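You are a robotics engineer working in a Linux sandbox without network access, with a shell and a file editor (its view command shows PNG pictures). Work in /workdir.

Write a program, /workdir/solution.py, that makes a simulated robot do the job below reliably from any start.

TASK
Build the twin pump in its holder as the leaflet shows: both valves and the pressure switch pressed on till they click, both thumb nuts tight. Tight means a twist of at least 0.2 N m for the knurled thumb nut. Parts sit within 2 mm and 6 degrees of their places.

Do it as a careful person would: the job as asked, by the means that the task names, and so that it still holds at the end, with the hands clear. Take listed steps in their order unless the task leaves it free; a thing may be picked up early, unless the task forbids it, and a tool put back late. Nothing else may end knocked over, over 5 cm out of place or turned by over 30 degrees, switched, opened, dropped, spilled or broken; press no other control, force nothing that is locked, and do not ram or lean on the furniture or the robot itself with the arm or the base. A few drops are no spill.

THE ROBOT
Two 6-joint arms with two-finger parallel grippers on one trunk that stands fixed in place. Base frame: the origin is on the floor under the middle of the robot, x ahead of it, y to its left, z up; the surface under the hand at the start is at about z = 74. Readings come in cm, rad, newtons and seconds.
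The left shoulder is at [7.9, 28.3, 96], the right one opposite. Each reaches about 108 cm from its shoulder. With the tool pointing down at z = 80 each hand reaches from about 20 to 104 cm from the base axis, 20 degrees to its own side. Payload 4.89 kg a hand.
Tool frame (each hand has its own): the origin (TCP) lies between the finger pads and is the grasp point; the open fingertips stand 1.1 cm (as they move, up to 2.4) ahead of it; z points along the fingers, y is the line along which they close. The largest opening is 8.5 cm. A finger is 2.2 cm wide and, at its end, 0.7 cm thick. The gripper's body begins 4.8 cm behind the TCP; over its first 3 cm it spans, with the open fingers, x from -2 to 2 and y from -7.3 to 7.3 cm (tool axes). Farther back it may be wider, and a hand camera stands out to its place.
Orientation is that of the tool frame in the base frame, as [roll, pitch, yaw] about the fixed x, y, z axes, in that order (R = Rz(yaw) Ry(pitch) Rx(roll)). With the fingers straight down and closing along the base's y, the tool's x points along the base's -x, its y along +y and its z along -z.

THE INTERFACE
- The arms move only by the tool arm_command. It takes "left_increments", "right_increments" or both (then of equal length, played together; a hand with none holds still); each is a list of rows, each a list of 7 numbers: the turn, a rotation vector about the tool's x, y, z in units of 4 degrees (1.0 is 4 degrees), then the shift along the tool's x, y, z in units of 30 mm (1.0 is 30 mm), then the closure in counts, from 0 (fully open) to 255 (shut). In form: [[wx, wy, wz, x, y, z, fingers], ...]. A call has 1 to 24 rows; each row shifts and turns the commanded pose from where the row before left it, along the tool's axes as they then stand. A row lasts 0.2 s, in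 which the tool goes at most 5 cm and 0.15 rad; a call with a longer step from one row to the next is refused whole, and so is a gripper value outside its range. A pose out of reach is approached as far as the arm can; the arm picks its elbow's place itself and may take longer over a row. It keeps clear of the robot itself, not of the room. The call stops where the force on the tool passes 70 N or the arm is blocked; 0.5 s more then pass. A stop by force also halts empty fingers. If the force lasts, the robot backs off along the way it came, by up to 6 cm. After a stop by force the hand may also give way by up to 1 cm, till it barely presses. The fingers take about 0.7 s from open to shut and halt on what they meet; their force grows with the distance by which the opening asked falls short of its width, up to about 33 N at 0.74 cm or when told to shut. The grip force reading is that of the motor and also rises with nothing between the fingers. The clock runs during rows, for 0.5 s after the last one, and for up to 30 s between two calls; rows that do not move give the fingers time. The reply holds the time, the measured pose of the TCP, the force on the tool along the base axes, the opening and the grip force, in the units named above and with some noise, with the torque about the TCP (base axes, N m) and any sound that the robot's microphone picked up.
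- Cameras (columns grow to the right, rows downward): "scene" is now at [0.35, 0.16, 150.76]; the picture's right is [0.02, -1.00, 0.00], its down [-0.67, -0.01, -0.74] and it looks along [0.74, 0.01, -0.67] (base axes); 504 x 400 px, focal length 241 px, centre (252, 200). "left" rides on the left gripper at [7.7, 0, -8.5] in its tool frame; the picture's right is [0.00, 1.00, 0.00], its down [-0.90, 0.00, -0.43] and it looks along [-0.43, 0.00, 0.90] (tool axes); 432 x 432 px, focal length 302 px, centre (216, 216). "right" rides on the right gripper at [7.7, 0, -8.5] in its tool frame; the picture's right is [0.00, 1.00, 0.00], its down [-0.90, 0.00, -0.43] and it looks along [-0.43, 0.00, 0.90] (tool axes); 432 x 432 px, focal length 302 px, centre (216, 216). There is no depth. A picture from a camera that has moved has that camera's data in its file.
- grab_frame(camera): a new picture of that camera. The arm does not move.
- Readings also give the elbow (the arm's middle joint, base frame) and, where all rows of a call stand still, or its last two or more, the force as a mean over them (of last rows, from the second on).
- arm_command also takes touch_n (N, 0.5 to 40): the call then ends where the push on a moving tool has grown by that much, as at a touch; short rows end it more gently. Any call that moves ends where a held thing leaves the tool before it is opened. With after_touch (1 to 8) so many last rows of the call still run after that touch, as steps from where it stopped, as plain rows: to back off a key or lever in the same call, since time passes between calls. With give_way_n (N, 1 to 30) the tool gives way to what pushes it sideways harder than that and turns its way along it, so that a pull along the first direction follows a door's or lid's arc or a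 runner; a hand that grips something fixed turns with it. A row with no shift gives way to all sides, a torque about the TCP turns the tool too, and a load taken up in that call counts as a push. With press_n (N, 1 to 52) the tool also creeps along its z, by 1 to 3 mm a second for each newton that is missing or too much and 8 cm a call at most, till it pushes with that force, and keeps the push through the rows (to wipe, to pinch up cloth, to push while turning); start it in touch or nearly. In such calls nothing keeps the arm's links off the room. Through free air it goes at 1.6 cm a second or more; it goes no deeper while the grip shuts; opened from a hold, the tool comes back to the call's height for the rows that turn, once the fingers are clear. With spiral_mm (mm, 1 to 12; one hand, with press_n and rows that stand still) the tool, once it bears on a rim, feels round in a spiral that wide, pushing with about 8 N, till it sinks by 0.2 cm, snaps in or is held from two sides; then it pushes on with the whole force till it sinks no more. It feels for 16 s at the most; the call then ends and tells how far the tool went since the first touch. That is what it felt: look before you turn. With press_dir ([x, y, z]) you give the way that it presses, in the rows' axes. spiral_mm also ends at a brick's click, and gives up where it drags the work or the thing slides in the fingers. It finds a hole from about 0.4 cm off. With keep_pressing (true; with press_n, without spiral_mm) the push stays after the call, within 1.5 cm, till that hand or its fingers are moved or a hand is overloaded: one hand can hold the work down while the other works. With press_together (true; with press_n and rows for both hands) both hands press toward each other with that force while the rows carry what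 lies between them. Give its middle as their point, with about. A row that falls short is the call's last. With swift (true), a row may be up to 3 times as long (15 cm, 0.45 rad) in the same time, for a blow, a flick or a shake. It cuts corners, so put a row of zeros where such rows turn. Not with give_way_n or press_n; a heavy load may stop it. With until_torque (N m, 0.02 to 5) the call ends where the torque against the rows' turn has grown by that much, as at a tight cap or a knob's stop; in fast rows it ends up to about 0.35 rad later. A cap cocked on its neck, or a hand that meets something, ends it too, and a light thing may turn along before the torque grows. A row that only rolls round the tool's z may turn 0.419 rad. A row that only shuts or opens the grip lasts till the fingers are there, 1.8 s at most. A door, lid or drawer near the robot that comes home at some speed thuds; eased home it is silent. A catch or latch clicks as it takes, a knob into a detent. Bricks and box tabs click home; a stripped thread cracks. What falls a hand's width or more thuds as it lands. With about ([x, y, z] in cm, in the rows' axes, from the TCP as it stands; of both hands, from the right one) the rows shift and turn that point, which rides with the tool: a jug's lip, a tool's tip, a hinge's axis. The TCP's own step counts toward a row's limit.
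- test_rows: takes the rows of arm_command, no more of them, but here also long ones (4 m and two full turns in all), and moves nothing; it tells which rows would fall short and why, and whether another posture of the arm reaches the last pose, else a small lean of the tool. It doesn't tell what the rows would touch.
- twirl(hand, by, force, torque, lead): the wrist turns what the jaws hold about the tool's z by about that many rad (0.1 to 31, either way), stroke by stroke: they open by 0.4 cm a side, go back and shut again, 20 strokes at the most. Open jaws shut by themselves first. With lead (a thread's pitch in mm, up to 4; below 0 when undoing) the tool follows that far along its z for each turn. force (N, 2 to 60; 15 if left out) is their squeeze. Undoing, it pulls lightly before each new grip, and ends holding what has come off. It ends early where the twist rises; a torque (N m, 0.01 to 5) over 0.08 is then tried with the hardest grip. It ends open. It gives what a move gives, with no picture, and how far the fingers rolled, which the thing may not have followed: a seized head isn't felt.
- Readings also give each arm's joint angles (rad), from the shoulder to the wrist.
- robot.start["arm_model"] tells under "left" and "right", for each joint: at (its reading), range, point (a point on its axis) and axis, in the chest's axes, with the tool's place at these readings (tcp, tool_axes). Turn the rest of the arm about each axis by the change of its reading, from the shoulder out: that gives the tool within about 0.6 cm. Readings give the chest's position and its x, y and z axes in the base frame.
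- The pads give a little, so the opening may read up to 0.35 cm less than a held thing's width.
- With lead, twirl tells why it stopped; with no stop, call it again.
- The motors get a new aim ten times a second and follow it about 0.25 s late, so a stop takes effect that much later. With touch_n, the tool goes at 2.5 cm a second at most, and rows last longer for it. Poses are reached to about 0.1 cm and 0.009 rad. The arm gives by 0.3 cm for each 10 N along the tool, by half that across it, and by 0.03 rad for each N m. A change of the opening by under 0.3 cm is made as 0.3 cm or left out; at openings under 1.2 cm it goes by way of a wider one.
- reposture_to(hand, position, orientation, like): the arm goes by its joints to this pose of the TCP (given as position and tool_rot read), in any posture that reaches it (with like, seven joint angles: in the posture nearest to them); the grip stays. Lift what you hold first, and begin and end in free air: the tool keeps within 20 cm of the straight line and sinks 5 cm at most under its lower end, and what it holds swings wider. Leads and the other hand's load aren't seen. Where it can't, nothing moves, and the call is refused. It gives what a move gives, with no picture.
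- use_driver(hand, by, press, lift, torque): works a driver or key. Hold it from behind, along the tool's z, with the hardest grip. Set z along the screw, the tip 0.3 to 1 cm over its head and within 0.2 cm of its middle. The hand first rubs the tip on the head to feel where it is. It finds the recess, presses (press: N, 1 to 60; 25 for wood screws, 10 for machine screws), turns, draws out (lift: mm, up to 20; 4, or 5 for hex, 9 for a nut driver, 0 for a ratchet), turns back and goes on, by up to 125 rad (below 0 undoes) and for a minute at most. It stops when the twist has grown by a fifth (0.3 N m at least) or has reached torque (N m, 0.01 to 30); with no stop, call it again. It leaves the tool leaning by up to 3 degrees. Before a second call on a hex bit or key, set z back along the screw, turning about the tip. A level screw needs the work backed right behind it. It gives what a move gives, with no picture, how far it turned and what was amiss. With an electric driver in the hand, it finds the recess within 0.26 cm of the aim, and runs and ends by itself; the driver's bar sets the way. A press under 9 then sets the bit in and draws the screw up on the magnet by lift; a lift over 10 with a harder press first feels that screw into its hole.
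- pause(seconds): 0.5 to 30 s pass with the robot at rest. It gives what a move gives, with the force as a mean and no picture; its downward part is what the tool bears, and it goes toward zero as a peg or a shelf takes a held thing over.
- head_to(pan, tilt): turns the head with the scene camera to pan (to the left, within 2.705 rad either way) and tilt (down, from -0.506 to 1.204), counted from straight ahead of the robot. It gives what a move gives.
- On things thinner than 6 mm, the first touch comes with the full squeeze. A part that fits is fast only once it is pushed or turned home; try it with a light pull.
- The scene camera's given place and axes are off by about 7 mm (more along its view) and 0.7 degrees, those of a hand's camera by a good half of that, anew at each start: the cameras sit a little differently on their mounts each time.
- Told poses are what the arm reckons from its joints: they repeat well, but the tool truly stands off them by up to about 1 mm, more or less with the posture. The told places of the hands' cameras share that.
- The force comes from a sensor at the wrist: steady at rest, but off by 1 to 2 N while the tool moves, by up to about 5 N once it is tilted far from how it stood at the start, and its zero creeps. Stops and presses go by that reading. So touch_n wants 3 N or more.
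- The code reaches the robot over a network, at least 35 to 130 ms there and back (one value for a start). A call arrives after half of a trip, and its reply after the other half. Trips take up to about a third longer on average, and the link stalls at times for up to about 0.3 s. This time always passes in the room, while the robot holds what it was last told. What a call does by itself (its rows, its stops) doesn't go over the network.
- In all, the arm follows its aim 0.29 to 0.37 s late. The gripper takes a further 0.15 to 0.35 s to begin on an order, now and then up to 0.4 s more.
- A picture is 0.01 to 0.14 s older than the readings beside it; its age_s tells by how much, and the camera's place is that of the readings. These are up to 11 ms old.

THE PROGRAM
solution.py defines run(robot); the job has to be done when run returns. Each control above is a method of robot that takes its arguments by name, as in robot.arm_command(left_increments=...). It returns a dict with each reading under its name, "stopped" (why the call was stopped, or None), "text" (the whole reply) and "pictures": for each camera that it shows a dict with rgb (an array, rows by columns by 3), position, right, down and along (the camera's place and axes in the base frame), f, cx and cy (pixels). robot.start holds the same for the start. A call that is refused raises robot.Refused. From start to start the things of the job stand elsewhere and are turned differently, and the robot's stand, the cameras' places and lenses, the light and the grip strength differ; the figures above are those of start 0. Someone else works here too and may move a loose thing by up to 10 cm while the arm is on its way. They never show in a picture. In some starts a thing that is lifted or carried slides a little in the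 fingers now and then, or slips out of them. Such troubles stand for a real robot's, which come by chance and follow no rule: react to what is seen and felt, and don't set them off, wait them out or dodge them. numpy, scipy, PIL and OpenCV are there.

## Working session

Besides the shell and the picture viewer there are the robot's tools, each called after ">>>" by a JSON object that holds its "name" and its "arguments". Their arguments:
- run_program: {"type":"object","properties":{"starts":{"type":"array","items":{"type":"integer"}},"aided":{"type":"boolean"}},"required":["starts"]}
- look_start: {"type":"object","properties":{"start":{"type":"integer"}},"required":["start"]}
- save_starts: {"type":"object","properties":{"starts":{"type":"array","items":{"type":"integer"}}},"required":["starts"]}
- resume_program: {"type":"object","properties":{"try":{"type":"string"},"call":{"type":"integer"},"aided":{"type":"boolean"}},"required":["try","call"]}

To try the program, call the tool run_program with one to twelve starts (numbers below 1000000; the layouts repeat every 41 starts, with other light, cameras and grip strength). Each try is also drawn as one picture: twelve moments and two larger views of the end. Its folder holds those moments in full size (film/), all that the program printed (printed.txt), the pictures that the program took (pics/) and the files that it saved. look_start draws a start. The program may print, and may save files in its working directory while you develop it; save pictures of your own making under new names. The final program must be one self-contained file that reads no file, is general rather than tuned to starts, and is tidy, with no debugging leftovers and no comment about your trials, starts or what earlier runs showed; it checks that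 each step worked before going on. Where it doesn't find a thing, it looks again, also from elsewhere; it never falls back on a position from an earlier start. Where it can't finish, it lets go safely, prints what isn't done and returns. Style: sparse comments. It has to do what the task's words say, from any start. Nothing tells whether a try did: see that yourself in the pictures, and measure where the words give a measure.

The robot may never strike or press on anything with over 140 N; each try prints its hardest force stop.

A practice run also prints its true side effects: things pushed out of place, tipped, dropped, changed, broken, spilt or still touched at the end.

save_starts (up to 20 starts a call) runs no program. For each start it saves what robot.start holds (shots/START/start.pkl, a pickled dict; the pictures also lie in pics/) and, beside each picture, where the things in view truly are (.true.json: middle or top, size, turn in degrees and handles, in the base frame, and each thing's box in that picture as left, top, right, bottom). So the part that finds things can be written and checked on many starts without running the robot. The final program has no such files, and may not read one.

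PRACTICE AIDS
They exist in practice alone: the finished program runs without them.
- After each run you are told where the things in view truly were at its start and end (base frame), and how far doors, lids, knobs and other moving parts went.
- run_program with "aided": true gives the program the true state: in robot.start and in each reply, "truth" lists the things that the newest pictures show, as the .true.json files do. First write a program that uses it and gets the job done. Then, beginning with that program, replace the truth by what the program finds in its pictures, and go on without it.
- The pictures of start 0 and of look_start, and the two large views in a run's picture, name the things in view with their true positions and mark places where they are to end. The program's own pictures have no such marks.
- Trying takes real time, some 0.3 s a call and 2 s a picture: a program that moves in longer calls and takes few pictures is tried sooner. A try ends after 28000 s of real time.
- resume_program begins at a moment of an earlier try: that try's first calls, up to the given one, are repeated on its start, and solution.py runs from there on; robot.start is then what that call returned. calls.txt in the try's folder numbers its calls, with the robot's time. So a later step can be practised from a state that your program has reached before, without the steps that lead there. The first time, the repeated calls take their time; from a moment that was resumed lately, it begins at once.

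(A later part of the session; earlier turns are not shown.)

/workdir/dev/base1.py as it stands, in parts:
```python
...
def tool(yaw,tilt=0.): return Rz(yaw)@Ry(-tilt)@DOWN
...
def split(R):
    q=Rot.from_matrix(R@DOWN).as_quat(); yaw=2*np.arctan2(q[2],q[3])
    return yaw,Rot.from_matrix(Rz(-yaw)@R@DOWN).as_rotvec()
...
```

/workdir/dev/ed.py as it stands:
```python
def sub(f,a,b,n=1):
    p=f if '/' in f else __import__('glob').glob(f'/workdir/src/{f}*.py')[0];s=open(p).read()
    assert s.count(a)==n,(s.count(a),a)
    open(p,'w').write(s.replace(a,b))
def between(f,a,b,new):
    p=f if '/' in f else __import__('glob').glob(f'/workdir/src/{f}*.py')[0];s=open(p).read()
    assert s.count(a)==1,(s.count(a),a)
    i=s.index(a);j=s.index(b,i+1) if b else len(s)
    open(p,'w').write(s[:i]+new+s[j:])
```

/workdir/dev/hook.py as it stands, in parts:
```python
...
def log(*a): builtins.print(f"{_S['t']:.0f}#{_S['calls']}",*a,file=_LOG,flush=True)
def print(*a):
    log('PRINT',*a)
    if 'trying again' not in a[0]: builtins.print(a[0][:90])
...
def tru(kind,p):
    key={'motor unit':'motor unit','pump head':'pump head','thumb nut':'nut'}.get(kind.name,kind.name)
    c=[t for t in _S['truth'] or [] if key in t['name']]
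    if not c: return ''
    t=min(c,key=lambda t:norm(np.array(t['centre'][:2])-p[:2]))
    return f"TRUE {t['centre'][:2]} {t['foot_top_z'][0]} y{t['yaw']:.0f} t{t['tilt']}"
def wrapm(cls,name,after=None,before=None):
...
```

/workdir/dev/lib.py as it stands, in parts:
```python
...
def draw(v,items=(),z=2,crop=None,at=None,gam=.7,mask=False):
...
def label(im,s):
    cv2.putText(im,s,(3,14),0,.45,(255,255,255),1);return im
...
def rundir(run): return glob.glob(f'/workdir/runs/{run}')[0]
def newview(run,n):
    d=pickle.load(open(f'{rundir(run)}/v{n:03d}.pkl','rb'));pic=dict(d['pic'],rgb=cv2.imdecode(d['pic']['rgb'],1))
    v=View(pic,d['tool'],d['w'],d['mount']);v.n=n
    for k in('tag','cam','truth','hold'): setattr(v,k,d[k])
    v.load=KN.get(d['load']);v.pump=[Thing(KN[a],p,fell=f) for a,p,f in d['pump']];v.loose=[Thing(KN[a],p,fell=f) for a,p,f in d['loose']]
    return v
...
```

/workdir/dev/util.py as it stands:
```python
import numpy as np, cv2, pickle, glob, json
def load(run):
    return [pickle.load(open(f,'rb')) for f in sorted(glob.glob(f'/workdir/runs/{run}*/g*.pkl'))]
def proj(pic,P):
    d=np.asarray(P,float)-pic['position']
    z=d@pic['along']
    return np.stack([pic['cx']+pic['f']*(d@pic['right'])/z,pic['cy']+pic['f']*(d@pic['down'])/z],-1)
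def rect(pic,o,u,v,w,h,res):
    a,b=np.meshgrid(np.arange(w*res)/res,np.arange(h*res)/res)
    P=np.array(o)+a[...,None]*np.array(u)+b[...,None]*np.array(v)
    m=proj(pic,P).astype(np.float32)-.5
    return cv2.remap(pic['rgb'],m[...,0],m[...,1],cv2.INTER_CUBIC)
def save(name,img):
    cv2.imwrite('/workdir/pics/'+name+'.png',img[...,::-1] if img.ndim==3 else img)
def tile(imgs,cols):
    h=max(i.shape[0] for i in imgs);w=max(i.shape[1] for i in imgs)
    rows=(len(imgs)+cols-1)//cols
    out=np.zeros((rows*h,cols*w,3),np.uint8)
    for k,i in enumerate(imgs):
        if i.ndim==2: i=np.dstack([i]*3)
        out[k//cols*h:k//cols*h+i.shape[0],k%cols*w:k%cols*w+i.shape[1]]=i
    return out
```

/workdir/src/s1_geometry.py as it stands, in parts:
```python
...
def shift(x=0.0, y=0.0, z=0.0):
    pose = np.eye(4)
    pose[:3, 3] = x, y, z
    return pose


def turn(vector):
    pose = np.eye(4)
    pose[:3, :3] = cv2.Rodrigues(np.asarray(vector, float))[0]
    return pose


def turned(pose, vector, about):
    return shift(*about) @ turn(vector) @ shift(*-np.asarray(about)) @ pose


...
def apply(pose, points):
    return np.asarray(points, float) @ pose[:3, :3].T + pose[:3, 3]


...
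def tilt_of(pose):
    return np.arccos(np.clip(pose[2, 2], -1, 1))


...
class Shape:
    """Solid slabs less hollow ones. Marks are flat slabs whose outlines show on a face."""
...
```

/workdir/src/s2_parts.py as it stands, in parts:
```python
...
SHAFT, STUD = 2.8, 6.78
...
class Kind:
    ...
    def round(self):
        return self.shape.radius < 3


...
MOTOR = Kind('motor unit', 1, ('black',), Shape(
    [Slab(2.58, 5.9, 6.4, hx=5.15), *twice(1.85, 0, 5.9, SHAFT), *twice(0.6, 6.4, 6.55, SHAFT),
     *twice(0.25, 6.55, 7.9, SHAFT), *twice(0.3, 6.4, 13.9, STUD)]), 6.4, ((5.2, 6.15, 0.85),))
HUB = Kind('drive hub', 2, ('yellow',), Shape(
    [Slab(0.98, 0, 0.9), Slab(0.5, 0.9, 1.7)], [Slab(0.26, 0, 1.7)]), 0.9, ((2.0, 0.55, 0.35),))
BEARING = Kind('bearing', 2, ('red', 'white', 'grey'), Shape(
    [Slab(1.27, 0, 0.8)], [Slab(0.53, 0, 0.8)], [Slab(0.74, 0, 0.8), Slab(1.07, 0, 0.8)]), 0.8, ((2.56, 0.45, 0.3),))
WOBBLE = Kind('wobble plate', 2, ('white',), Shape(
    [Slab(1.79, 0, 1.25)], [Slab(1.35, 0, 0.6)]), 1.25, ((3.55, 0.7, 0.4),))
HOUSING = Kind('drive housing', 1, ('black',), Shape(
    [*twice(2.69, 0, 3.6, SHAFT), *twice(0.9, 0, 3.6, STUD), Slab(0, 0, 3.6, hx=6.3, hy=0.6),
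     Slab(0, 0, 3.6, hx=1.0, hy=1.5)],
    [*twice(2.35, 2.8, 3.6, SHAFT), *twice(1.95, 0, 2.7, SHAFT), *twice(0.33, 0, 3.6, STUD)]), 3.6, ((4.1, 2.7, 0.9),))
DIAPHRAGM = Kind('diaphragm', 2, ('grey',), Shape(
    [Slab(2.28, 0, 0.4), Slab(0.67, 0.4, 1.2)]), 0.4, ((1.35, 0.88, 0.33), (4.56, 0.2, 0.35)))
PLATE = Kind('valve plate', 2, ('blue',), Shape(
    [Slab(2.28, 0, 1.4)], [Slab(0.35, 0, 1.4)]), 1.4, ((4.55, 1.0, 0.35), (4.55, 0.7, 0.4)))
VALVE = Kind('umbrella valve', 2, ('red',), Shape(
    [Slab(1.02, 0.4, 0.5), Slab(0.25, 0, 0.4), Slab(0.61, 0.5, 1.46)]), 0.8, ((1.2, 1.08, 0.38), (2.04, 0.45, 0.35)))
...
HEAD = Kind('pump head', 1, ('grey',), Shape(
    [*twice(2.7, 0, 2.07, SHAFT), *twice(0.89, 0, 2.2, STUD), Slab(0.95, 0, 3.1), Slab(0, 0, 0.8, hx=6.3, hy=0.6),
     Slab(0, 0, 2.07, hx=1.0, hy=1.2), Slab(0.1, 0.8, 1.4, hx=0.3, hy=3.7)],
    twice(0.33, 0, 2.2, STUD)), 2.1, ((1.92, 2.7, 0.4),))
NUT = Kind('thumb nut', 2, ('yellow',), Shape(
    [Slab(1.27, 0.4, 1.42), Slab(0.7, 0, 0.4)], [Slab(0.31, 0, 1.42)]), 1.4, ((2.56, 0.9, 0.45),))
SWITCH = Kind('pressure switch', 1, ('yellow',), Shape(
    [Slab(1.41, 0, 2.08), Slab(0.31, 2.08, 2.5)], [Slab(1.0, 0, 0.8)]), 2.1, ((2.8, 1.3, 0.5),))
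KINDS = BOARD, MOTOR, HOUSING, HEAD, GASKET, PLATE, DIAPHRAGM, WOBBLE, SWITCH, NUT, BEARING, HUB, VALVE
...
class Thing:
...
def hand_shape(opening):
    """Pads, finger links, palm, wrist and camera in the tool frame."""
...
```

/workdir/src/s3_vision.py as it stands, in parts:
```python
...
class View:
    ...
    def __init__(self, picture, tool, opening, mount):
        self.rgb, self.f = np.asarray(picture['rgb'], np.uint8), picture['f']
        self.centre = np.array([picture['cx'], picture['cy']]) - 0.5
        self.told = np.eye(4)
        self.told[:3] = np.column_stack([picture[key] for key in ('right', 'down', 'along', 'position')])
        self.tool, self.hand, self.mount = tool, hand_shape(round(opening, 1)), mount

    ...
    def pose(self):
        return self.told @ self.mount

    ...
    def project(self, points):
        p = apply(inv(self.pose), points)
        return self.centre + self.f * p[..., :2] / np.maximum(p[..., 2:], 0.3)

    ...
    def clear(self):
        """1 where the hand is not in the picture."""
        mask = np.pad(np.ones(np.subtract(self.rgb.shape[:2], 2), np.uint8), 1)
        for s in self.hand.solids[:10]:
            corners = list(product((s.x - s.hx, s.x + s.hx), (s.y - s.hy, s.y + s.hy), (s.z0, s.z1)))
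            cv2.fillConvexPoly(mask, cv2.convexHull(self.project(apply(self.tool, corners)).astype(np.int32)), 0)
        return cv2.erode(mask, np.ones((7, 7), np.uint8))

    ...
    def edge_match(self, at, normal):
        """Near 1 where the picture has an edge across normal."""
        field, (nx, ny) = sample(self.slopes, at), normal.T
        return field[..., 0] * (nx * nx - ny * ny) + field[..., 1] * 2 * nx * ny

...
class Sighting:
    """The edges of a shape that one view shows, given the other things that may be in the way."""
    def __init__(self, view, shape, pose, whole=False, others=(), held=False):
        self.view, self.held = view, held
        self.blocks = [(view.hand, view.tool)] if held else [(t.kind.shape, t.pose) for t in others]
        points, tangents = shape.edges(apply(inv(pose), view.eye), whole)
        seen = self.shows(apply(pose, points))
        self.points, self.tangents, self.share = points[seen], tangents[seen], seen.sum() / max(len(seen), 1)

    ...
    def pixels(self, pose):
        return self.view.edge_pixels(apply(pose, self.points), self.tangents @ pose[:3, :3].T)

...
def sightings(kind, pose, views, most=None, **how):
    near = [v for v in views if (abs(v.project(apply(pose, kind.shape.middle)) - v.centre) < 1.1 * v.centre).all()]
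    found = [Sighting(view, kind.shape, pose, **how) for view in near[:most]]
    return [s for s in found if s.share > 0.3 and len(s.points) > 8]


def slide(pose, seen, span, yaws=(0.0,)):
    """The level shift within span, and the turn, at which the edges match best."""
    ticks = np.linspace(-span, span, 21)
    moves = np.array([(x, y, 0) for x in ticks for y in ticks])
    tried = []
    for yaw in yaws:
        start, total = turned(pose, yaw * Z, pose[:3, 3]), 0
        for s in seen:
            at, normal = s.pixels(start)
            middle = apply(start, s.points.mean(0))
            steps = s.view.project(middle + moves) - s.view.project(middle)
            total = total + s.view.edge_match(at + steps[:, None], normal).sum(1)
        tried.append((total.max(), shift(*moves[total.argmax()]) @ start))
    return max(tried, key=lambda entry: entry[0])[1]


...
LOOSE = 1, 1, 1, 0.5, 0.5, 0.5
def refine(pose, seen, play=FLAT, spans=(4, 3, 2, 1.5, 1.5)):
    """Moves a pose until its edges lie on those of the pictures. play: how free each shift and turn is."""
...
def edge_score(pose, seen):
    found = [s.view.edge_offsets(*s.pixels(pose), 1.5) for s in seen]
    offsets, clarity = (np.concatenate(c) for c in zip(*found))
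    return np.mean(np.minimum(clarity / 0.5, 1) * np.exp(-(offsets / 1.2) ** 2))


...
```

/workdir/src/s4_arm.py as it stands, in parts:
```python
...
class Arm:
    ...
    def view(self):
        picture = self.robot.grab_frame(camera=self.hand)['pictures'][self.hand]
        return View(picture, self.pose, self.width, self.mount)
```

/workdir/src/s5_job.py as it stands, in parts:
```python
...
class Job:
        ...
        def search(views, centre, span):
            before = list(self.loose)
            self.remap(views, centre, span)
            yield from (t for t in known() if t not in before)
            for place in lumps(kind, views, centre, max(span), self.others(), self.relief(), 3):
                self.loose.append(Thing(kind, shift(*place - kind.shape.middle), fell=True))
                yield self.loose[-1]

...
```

View /workdir/pics/t.png

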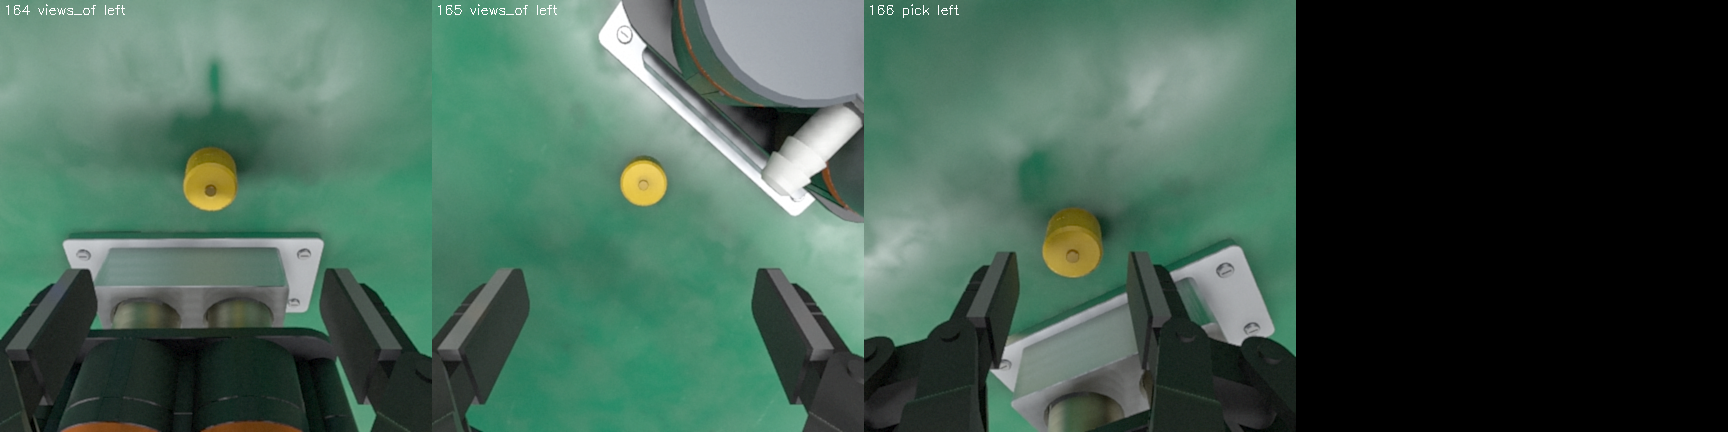

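```bash
cd /workdir/dev && python3 - <<'E'
from ed import *
sub('s3',"self.tool, self.hand, self.mount = tool, hand_shape(round(opening, 1)), mount","self.tool, self.fingers, self.mount = tool, Shape(hand_shape(round(opening, 1)).solids[:10]), mount")
sub('s3',"for s in self.hand.solids[:10]:","for s in self.fingers.solids:")
sub('s3',"[(view.hand, view.tool)]","[(view.fingers, view.tool)]")
between('s3',"def slide(pose","FLAT = ",'''def slide(pose, seen, span, yaws=(0.0,), heights=(0.0,)):
    """The level shift within span, the turn and the lift at which the edges match best."""
    ticks = np.linspace(-span, span, 21)
    moves = np.array(list(product(ticks, ticks, heights)))
    tried = []
    for yaw in yaws:
        start, total = turned(pose, yaw * Z, pose[:3, 3]), 0
        for s in seen:
            at, normal = s.pixels(start)
            middle = apply(start, s.points.mean(0))
            steps = s.view.project(middle + moves) - s.view.project(middle)
            total = total + s.view.edge_match(at + steps[:, None], normal).sum(1)
        tried.append((total.max(), shift(*moves[total.argmax()]) @ start))
    return max(tried, key=lambda entry: entry[0])[1]


''')
E
cat >> lib.py <<'E'
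import re
TN={'thumb nut':'nut'}
def truth_of(v,kind,p):
    c=[t for t in v.truth or [] if TN.get(kind.name,kind.name) in t['name']]
    return min(c,key=lambda t:norm(np.array(t['centre'])-p)) if c else None
def events(run,word):
    for l in open(rundir(run)+'/log.txt'):
        m=re.match(r'\S+\s+'+word+r' (\[[\d, ]*\]|\d+)(.*)',l)
        if m: yield eval(m[1]),m[2]
E
cat > t7.py <<'E'
from lib import *
ims=[]
for run in sys.argv[1:]:
  for n,_ in events(run,'hover'):
    a,b=newview(run,n-1),newview(run,n);k=a.load
    P=a.tool@a.hold;seen=sightings(k,P,[a],held=True)
    if not seen: print(n,k.name,'none');continue
    Q=refine(slide(P,seen,.2),seen,spans=(2,1.5));H=inv(a.tool)@Q
    Qb=b.tool@H;sb=sightings(k,Qb,[b],held=True);R=refine(slide(Qb,sb,.7),sb,spans=(3,2,1.5))
    t=truth_of(b,k,Qb[:3,3]);ta=truth_of(a,k,P[:3,3])
    za=(inv(a.tool)@refine(Q,seen,(1,1,1,1e-5,1e-5,.2))-H)[:3,3];zb=(inv(b.tool)@refine(R,sb,(1,1,1,1e-5,1e-5,.2))-H)[:3,3]
    print(n,k.name[:10].ljust(10),(H-a.hold)[:2,3].round(2),f'{seen[0].share:.2f} {edge_score(Q,seen):.2f} {edge_score(R,sb):.2f}',(inv(b.tool)@R-H)[:2,3].round(2),'3d',za[2].round(2),(zb-za).round(2),'true dz',t and round(Qb[2,3]-t['foot_top_z'][0],2),t and t['tilt'])
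    if len(ims)<24 and (not ims or k is not last or t and abs(Qb[2,3]-t['foot_top_z'][0])>.2): ims.append(label(draw(b,[apply(Qb,sb[0].points)],z=2,crop=280,at=apply(Qb,k.shape.middle)),f'{n}'))
    last=k
save('t',tile(ims,6))
E
python3 t7.py 020_start1
```

```text
44 motor unit [ 0.08 -0.03] 0.90 0.52 0.48 [-0.01  0.02] 3d 0.07 [-0.05  0.03 -0.  ] true dz 0.01 0
51 drive hub  [-0.05  0.02] 0.99 0.68 0.55 [0.01 0.02] 3d 0.11 [-0.16  0.02  0.17] true dz 0.04 0
62 drive hub  [0.03 0.02] 0.99 0.70 0.59 [-0.04  0.01] 3d 0.18 [-0.09  0.02  0.02] true dz 0.05 1
69 bearing    [-0.03 -0.02] 1.00 0.82 0.85 [-0.02 -0.  ] 3d -0.06 [-0.03 -0.    0.02] true dz -0.01 0
76 bearing    [ 0.   -0.02] 1.00 0.82 0.58 [0.3  0.04] 3d -0.03 [-0.04  0.04  0.45] true dz 0.46 1
84 bearing    [0.07 0.04] 0.96 0.74 0.76 [-0.02  0.  ] 3d 0.11 [ 0.01 -0.   -0.04] true dz 0.42 3
96 bearing    [0.05 0.03] 1.00 0.73 0.72 [ 0. -0.] 3d 0.11 [ 0.01 -0.   -0.  ] true dz 0.46 3
101 bearing    [-0.05  0.04] 1.00 0.76 0.76 [-0.    0.04] 3d -0.12 [-0.04  0.04  0.05] true dz 0.01 0
108 wobble pla [ 0.01 -0.01] 1.00 0.70 0.65 [ 0. -0.] 3d 0.11 [-0.01 -0.01  0.02] true dz 0.0 0
119 wobble pla [ 0.02 -0.01] 1.00 0.74 0.64 [0.01 0.04] 3d 0.1 [0.01 0.04 0.01] true dz -0.04 0
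126 drive hous [ 0.02 -0.01] 0.91 0.51 0.26 [0.43 0.01] 3d -0.0 [0.15 0.01 0.33] true dz 0.5 0
131 drive hous [-0.  0.] 0.91 0.54 0.34 [0.35 0.01] 3d 0.03 [0.16 0.02 0.17] true dz 0.31 0
138 diaphragm  [-0.05  0.11] 0.85 0.52 0.48 [ 0.05 -0.06] 3d 0.19 [ 0.25 -0.03 -0.3 ] true dz 0.03 0
145 diaphragm  [-0.02  0.04] 0.84 0.44 0.53 [ 0.   -0.14] 3d 0.25 [ 0.03 -0.03 -0.09] true dz 0.0 0
152 valve plat [-0.01  0.  ] 1.00 0.61 0.57 [-0.01  0.02] 3d 0.13 [-0.01  0.02  0.  ] true dz -0.01 0
159 valve plat [-0.   -0.01] 1.00 0.59 0.59 [ 0.02 -0.04] 3d 0.13 [ 0.01 -0.02  0.  ] true dz -0.03 0
166 umbrella v [0.01 0.06] 0.55 0.58 0.66 [-0.1  -0.05] 3d 0.25 [-0.06 -0.04 -0.05] true dz -0.0 1
173 umbrella v [-0.03  0.03] 0.53 0.72 0.71 [0.01 0.02] 3d 0.13 [-0.02  0.01  0.03] true dz 0.03 2
180 gasket     [-0.01  0.02] 0.78 0.67 0.66 [-0.04 -0.02] 3d 0.05 [-0.02 -0.02 -0.02] true dz 0.09 1
189 pump head  [0.01 0.03] 0.80 0.71 0.69 [-0.01  0.02] 3d 0.02 [-0.03  0.03  0.01] true dz 0.12 0
197 thumb nut  [0. 0.] 1.00 0.72 0.91 [-0.03 -0.02] 3d 0.18 [ 0.05 -0.01 -0.07] true dz 0.06 1
204 thumb nut  [-0. -0.] 0.90 0.67 0.65 [0.01 0.04] 3d 0.15 [ 0.03  0.04 -0.02] true dz 0.01 1
211 pressure s [-0.01  0.  ] 1.00 0.75 0.73 [-0.02  0.05] 3d 0.11 [-0.03  0.05  0.  ] true dz -0.04 0
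```

View /workdir/pics/t.png

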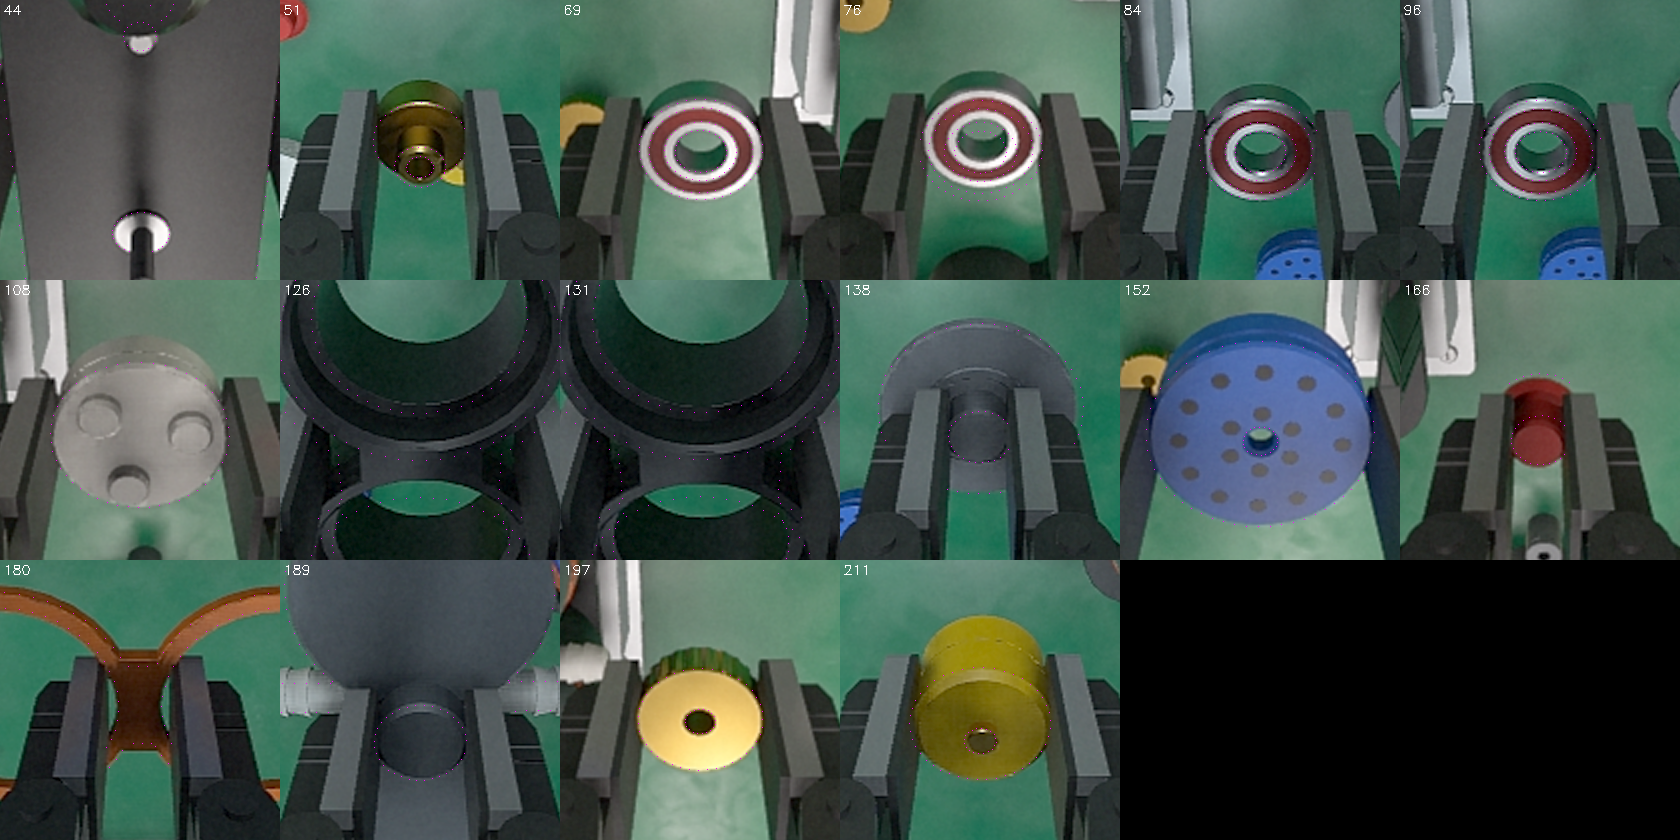

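```bash
cd /workdir/dev && cat > t8.py <<'E'
from lib import *
from collections import defaultdict
S=defaultdict(list)
for run in sys.argv[1:]:
  for ns,rest in events(run,'seen'):
    k=next(k for k in KINDS if rest.strip().startswith(k.name))
    if 'None' in rest or 'TRUE' not in rest: continue
    p=np.array(re.search(r'\[(.*?)\]',rest)[1].split(),float);V=[newview(run,n) for n in ns];t=truth_of(V[-1],k,p+k.shape.middle)
    T=shift(*t['centre'][:2],t['foot_top_z'][0])@turn(radians(t['yaw'])*Z)
    if t['tilt']>2 or norm((T[:3,3]-p)[:2])>1: continue
    oth=[x for x in V[0].pump+V[0].loose if not(x.kind is k and norm((x.pose-T)[:2,3])<2)]
    row=[]
    for whole in(False,True):
        seen=sightings(k,T,V,whole=whole,others=oth);P=refine(slide(T,seen,.2),seen,LOOSE,(2,1.5,1.5))
        row+=[*(apply(P,k.face*Z)-apply(T,k.face*Z)),np.degrees(tilt_of(P)),edge_score(P,seen)]
    S[k.name,T[2,3]>76 or k is MOTOR and T[2,3]>74.5].append(row)
for key in sorted(S):
    A=np.array(S[key]);f=lambda A:f'xy{np.sqrt((A[:,:2]**2).sum(1).mean()):.2f} z{A[:,2].mean():+.2f}±{A[:,2].std():.2f} t{A[:,3].mean():.1f} s{A[:,4].mean():.2f}/{A[:,4].min():.2f}'
    print(key[0].ljust(16),'P' if key[1] else 't',len(A),f(A[:,:5]),'|',f(A[:,5:]))
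E
python3 t8.py 020_start1 020_start2 020_start4
```

```text
bearing          t 9 xy0.07 z+0.08±0.03 t0.9 s0.88/0.82 | xy0.07 z+0.09±0.03 t0.8 s0.83/0.77
bearing          P 9 xy0.09 z+0.09±0.06 t0.8 s0.82/0.71 | xy0.09 z+0.08±0.06 t0.9 s0.76/0.66
diaphragm        t 6 xy0.06 z-0.02±0.02 t1.1 s0.79/0.75 | xy0.07 z-0.00±0.03 t1.4 s0.67/0.61
diaphragm        P 6 xy0.09 z-0.01±0.03 t1.1 s0.79/0.72 | xy0.08 z-0.01±0.03 t1.1 s0.74/0.69
drive housing    t 4 xy0.07 z+0.05±0.03 t0.5 s0.72/0.70 | xy0.07 z+0.06±0.03 t0.5 s0.71/0.69
drive housing    P 3 xy0.09 z+0.07±0.04 t0.8 s0.68/0.65 | xy0.09 z+0.07±0.04 t0.5 s0.66/0.65
drive hub        t 7 xy0.09 z+0.07±0.03 t0.5 s0.83/0.81 | xy0.09 z+0.08±0.03 t0.5 s0.82/0.78
drive hub        P 6 xy0.08 z+0.15±0.01 t0.6 s0.78/0.75 | xy0.08 z+0.15±0.01 t0.8 s0.79/0.76
gasket           t 3 xy0.09 z+0.02±0.01 t0.5 s0.82/0.82 | xy0.09 z+0.04±0.01 t0.4 s0.78/0.77
gasket           P 6 xy0.07 z+0.08±0.02 t0.9 s0.74/0.71 | xy0.07 z+0.08±0.03 t0.7 s0.74/0.71
motor unit       t 3 xy0.08 z-0.09±0.01 t0.3 s0.74/0.73 | xy0.08 z-0.09±0.01 t0.2 s0.71/0.69
motor unit       P 3 xy0.07 z-0.05±0.02 t0.3 s0.70/0.69 | xy0.08 z-0.05±0.02 t0.2 s0.69/0.69
pressure switch  t 14 xy0.05 z+0.06±0.02 t1.6 s0.87/0.82 | xy0.05 z+0.08±0.02 t0.6 s0.84/0.81
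pressure switch  P 2 xy0.08 z+0.09±0.00 t2.7 s0.85/0.84 | xy0.08 z+0.11±0.01 t0.3 s0.80/0.78
pump head        t 3 xy0.06 z+0.03±0.02 t0.4 s0.75/0.74 | xy0.06 z+0.04±0.03 t0.3 s0.73/0.70
pump head        P 3 xy0.07 z+0.00±0.01 t0.6 s0.68/0.67 | xy0.07 z+0.01±0.01 t0.4 s0.68/0.66
thumb nut        t 8 xy0.08 z+0.08±0.02 t2.2 s0.89/0.86 | xy0.08 z+0.08±0.02 t2.1 s0.76/0.72
thumb nut        P 6 xy0.10 z+0.05±0.03 t2.2 s0.85/0.79 | xy0.11 z+0.05±0.03 t1.9 s0.75/0.70
umbrella valve   t 6 xy0.10 z+0.04±0.03 t1.1 s0.85/0.78 | xy0.10 z+0.07±0.03 t0.9 s0.79/0.74
umbrella valve   P 6 xy0.09 z-0.01±0.05 t2.0 s0.79/0.70 | xy0.09 z+0.02±0.05 t1.0 s0.73/0.64
valve plate      t 6 xy0.09 z-0.01±0.03 t2.5 s0.78/0.75 | xy0.10 z-0.02±0.02 t2.4 s0.71/0.64
valve plate      P 6 xy0.08 z+0.02±0.02 t1.3 s0.78/0.74 | xy0.09 z+0.03±0.01 t1.4 s0.79/0.75
wobble plate     t 7 xy0.08 z-0.01±0.02 t0.3 s0.96/0.94 | xy0.08 z-0.01±0.01 t0.4 s0.86/0.83
wobble plate     P 6 xy0.09 z+0.05±0.02 t0.5 s0.93/0.86 | xy0.09 z+0.06±0.02 t0.3 s0.86/0.79
```

```bash
cd /workdir/dev && cat > t9.py <<'E'
from lib import *
G={HUB:MOTOR,BEARING:HUB,WOBBLE:BEARING,DIAPHRAGM:HOUSING,PLATE:HOUSING,VALVE:PLATE,NUT:MOTOR,SWITCH:HEAD};ims=[]
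for run in sys.argv[1:]:
  for n,_ in events(run,'hover'):
    b=newview(run,n);k=b.load
    if not k.round: continue
    V=[newview(run,n+1),newview(run,n+2)];th=max((t for t in V[0].loose if t.kind is k),key=lambda t:t.pose[2,3])
    if th.pose[2,3]<80: continue
    oth=[x for x in V[0].pump+V[0].loose if x is not th];seen=sightings(k,th.pose,V,whole=True,others=oth)
    P=refine(slide(th.pose,seen,.5,heights=np.arange(-.6,.61,.15)),seen,LOOSE,(2,1.5,1.5));c=apply(P,k.shape.middle)
    g=min((t for t in b.pump if t.kind is G[k]),key=lambda t:norm((t.middle-c)[:2]))
    loc=np.array([np.sign(apply(inv(g.pose),c)[0])*(0 if g.kind.round or k is SWITCH else STUD if k is NUT else SHAFT),0,min(g.kind.shape.top,c[2]-g.pose[2,3])])
    s=Sighting(b,g.kind.shape,g.pose,whole=True,others=[t for t in b.pump if t is not g]+[Thing(k,b.tool@b.hold)])
    keep=(norm((s.points-loc)[:,:2],axis=1)<{VALVE:2.5}.get(k,k.shape.radius+.5))&(s.points[:,2]>loc[2]-1.6);s.points,s.tangents=s.points[keep],s.tangents[keep]
    Q=refine(slide(g.pose,[s],.3),[s],(1,1,1e-4,1e-5,1e-5,1e-5),(1.5,1.5));R=b.tool[:3,:3].T
    print(n,b.cam[0],k.name[:10].ljust(10),'side',np.sign((R@(c-b.tool[:3,3]))[1]),'prior',(R@(apply(g.pose,loc)-c))[:2].round(2),'new',(R@(apply(Q,loc)-c))[:2].round(2),keep.sum(),round(edge_score(Q,[s]),2))
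    if k in(NUT,HUB,DIAPHRAGM): ims.append(label(draw(b,[apply(Q,s.points)],z=3 if k is not DIAPHRAGM else 2,crop=280,at=c),f'{n}'))
save('t',tile(ims,6))
E
python3 t9.py 020_start1 020_start2 020_start4
```

```text
51 r drive hub  side 1.0 prior [-0.02 -0.08] new [ 0.   -0.06] 59 0.64
62 r drive hub  side 1.0 prior [-0.02 -0.04] new [-0.03 -0.03] 59 0.72
69 l bearing    side 1.0 prior [-0.04 -0.1 ] new [-0.05  0.  ] 125 0.82
84 r bearing    side -1.0 prior [ 0.   -0.23] new [-0.17 -0.09] 126 0.84
101 r bearing    side 1.0 prior [-0.04 -0.08] new [-0.03 -0.01] 126 0.79
108 l wobble pla side -1.0 prior [0.11 0.04] new [ 0.   -0.05] 174 0.74
119 l wobble pla side -1.0 prior [ 0.06 -0.11] new [ 0.05 -0.02] 173 0.74
138 r diaphragm  side -1.0 prior [ 0.   -0.07] new [-0.03 -0.1 ] 162 0.65
145 l diaphragm  side 1.0 prior [ 0.06 -0.05] new [ 0. -0.] 162 0.59
152 l valve plat side 1.0 prior [ 0.04 -0.02] new [-0.01 -0.02] 113 0.61
159 l valve plat side 1.0 prior [-0.07 -0.05] new [ 0.01 -0.02] 107 0.61
166 l umbrella v side -1.0 prior [-0.03 -0.07] new [-0.06 -0.02] 105 0.76
173 r umbrella v side 1.0 prior [-0.   -0.07] new [ 0.02 -0.03] 103 0.74
197 l thumb nut  side -1.0 prior [-0.07 -0.05] new [0.12 0.27] 28 0.48
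204 r thumb nut  side -1.0 prior [-0.06 -0.15] new [-0.06  0.13] 28 0.45
211 r pressure s side 1.0 prior [ 0.02 -0.02] new [ 0.   -0.06] 59 0.65
51 l drive hub  side 1.0 prior [-0.04  0.03] new [-0.04 -0.  ] 60 0.54
107 l drive hub  side -1.0 prior [ 0.01 -0.07] new [-0.03  0.06] 59 0.72
114 l bearing    side 1.0 prior [-0.02 -0.02] new [-0.06 -0.  ] 122 0.83
127 l bearing    side 1.0 prior [-0.05 -0.05] new [-0.09 -0.01] 126 0.81
134 l wobble pla side -1.0 prior [0.07 0.09] new [-0.01  0.02] 173 0.73
141 l wobble pla side -1.0 prior [ 0.14 -0.  ] new [ 0.05 -0.04] 173 0.77
155 r diaphragm  side 1.0 prior [0.01 0.05] new [0.05 0.02] 144 0.55
162 l diaphragm  side -1.0 prior [-0.2   0.21] new [-0.1  -0.01] 156 0.5
169 l valve plat side -1.0 prior [-0.04  0.05] new [-0.02  0.09] 113 0.62
176 l valve plat side -1.0 prior [-0.04  0.09] new [-0.06  0.05] 112 0.55
183 l umbrella v side 1.0 prior [ 0.02 -0.02] new [ 0.   -0.03] 100 0.8
190 r umbrella v side 1.0 prior [-0.09  0.21] new [0.07 0.04] 110 0.77
213 r thumb nut  side -1.0 prior [-0.03 -0.  ] new [-0.02  0.07] 28 0.45
220 l thumb nut  side 1.0 prior [-0.12  0.26] new [0.04 0.  ] 28 0.36
227 l pressure s side 1.0 prior [-0.24  0.13] new [ 0.01 -0.12] 60 0.66
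47 l drive hub  side -1.0 prior [-0.02 -0.04] new [-0.04  0.03] 59 0.77
54 l drive hub  side -1.0 prior [-0.08  0.11] new [-0.11  0.09] 59 0.79
61 r bearing    side 1.0 prior [ 0.12 -0.05] new [-0.03 -0.02] 125 0.8
68 r bearing    side -1.0 prior [ 0.1  -0.05] new [-0.02 -0.05] 126 0.83
75 l wobble pla side 1.0 prior [ 0.06 -0.08] new [ 0.01 -0.05] 173 0.8
82 l wobble pla side -1.0 prior [ 0.19 -0.07] new [ 0.09 -0.06] 172 0.73
96 l diaphragm  side -1.0 prior [-0.15 -0.12] new [-0.25 -0.06] 146 0.58
103 l diaphragm  side -1.0 prior [-0.2   0.04] new [ 0.   -0.02] 139 0.51
110 l valve plat side 1.0 prior [-0.   -0.03] new [-0.   -0.05] 106 0.56
117 l valve plat side -1.0 prior [ 0.02 -0.12] new [-0.05 -0.05] 88 0.55
124 l umbrella v side 1.0 prior [ 0.04 -0.02] new [ 0.04 -0.06] 108 0.78
131 r umbrella v side 1.0 prior [0.02 0.04] new [-0.03  0.02] 103 0.75
154 r thumb nut  side -1.0 prior [0.13 0.02] new [-0.03  0.08] 28 0.45
161 l thumb nut  side 1.0 prior [ 0.03 -0.11] new [ 0.03 -0.16] 28 0.44
```

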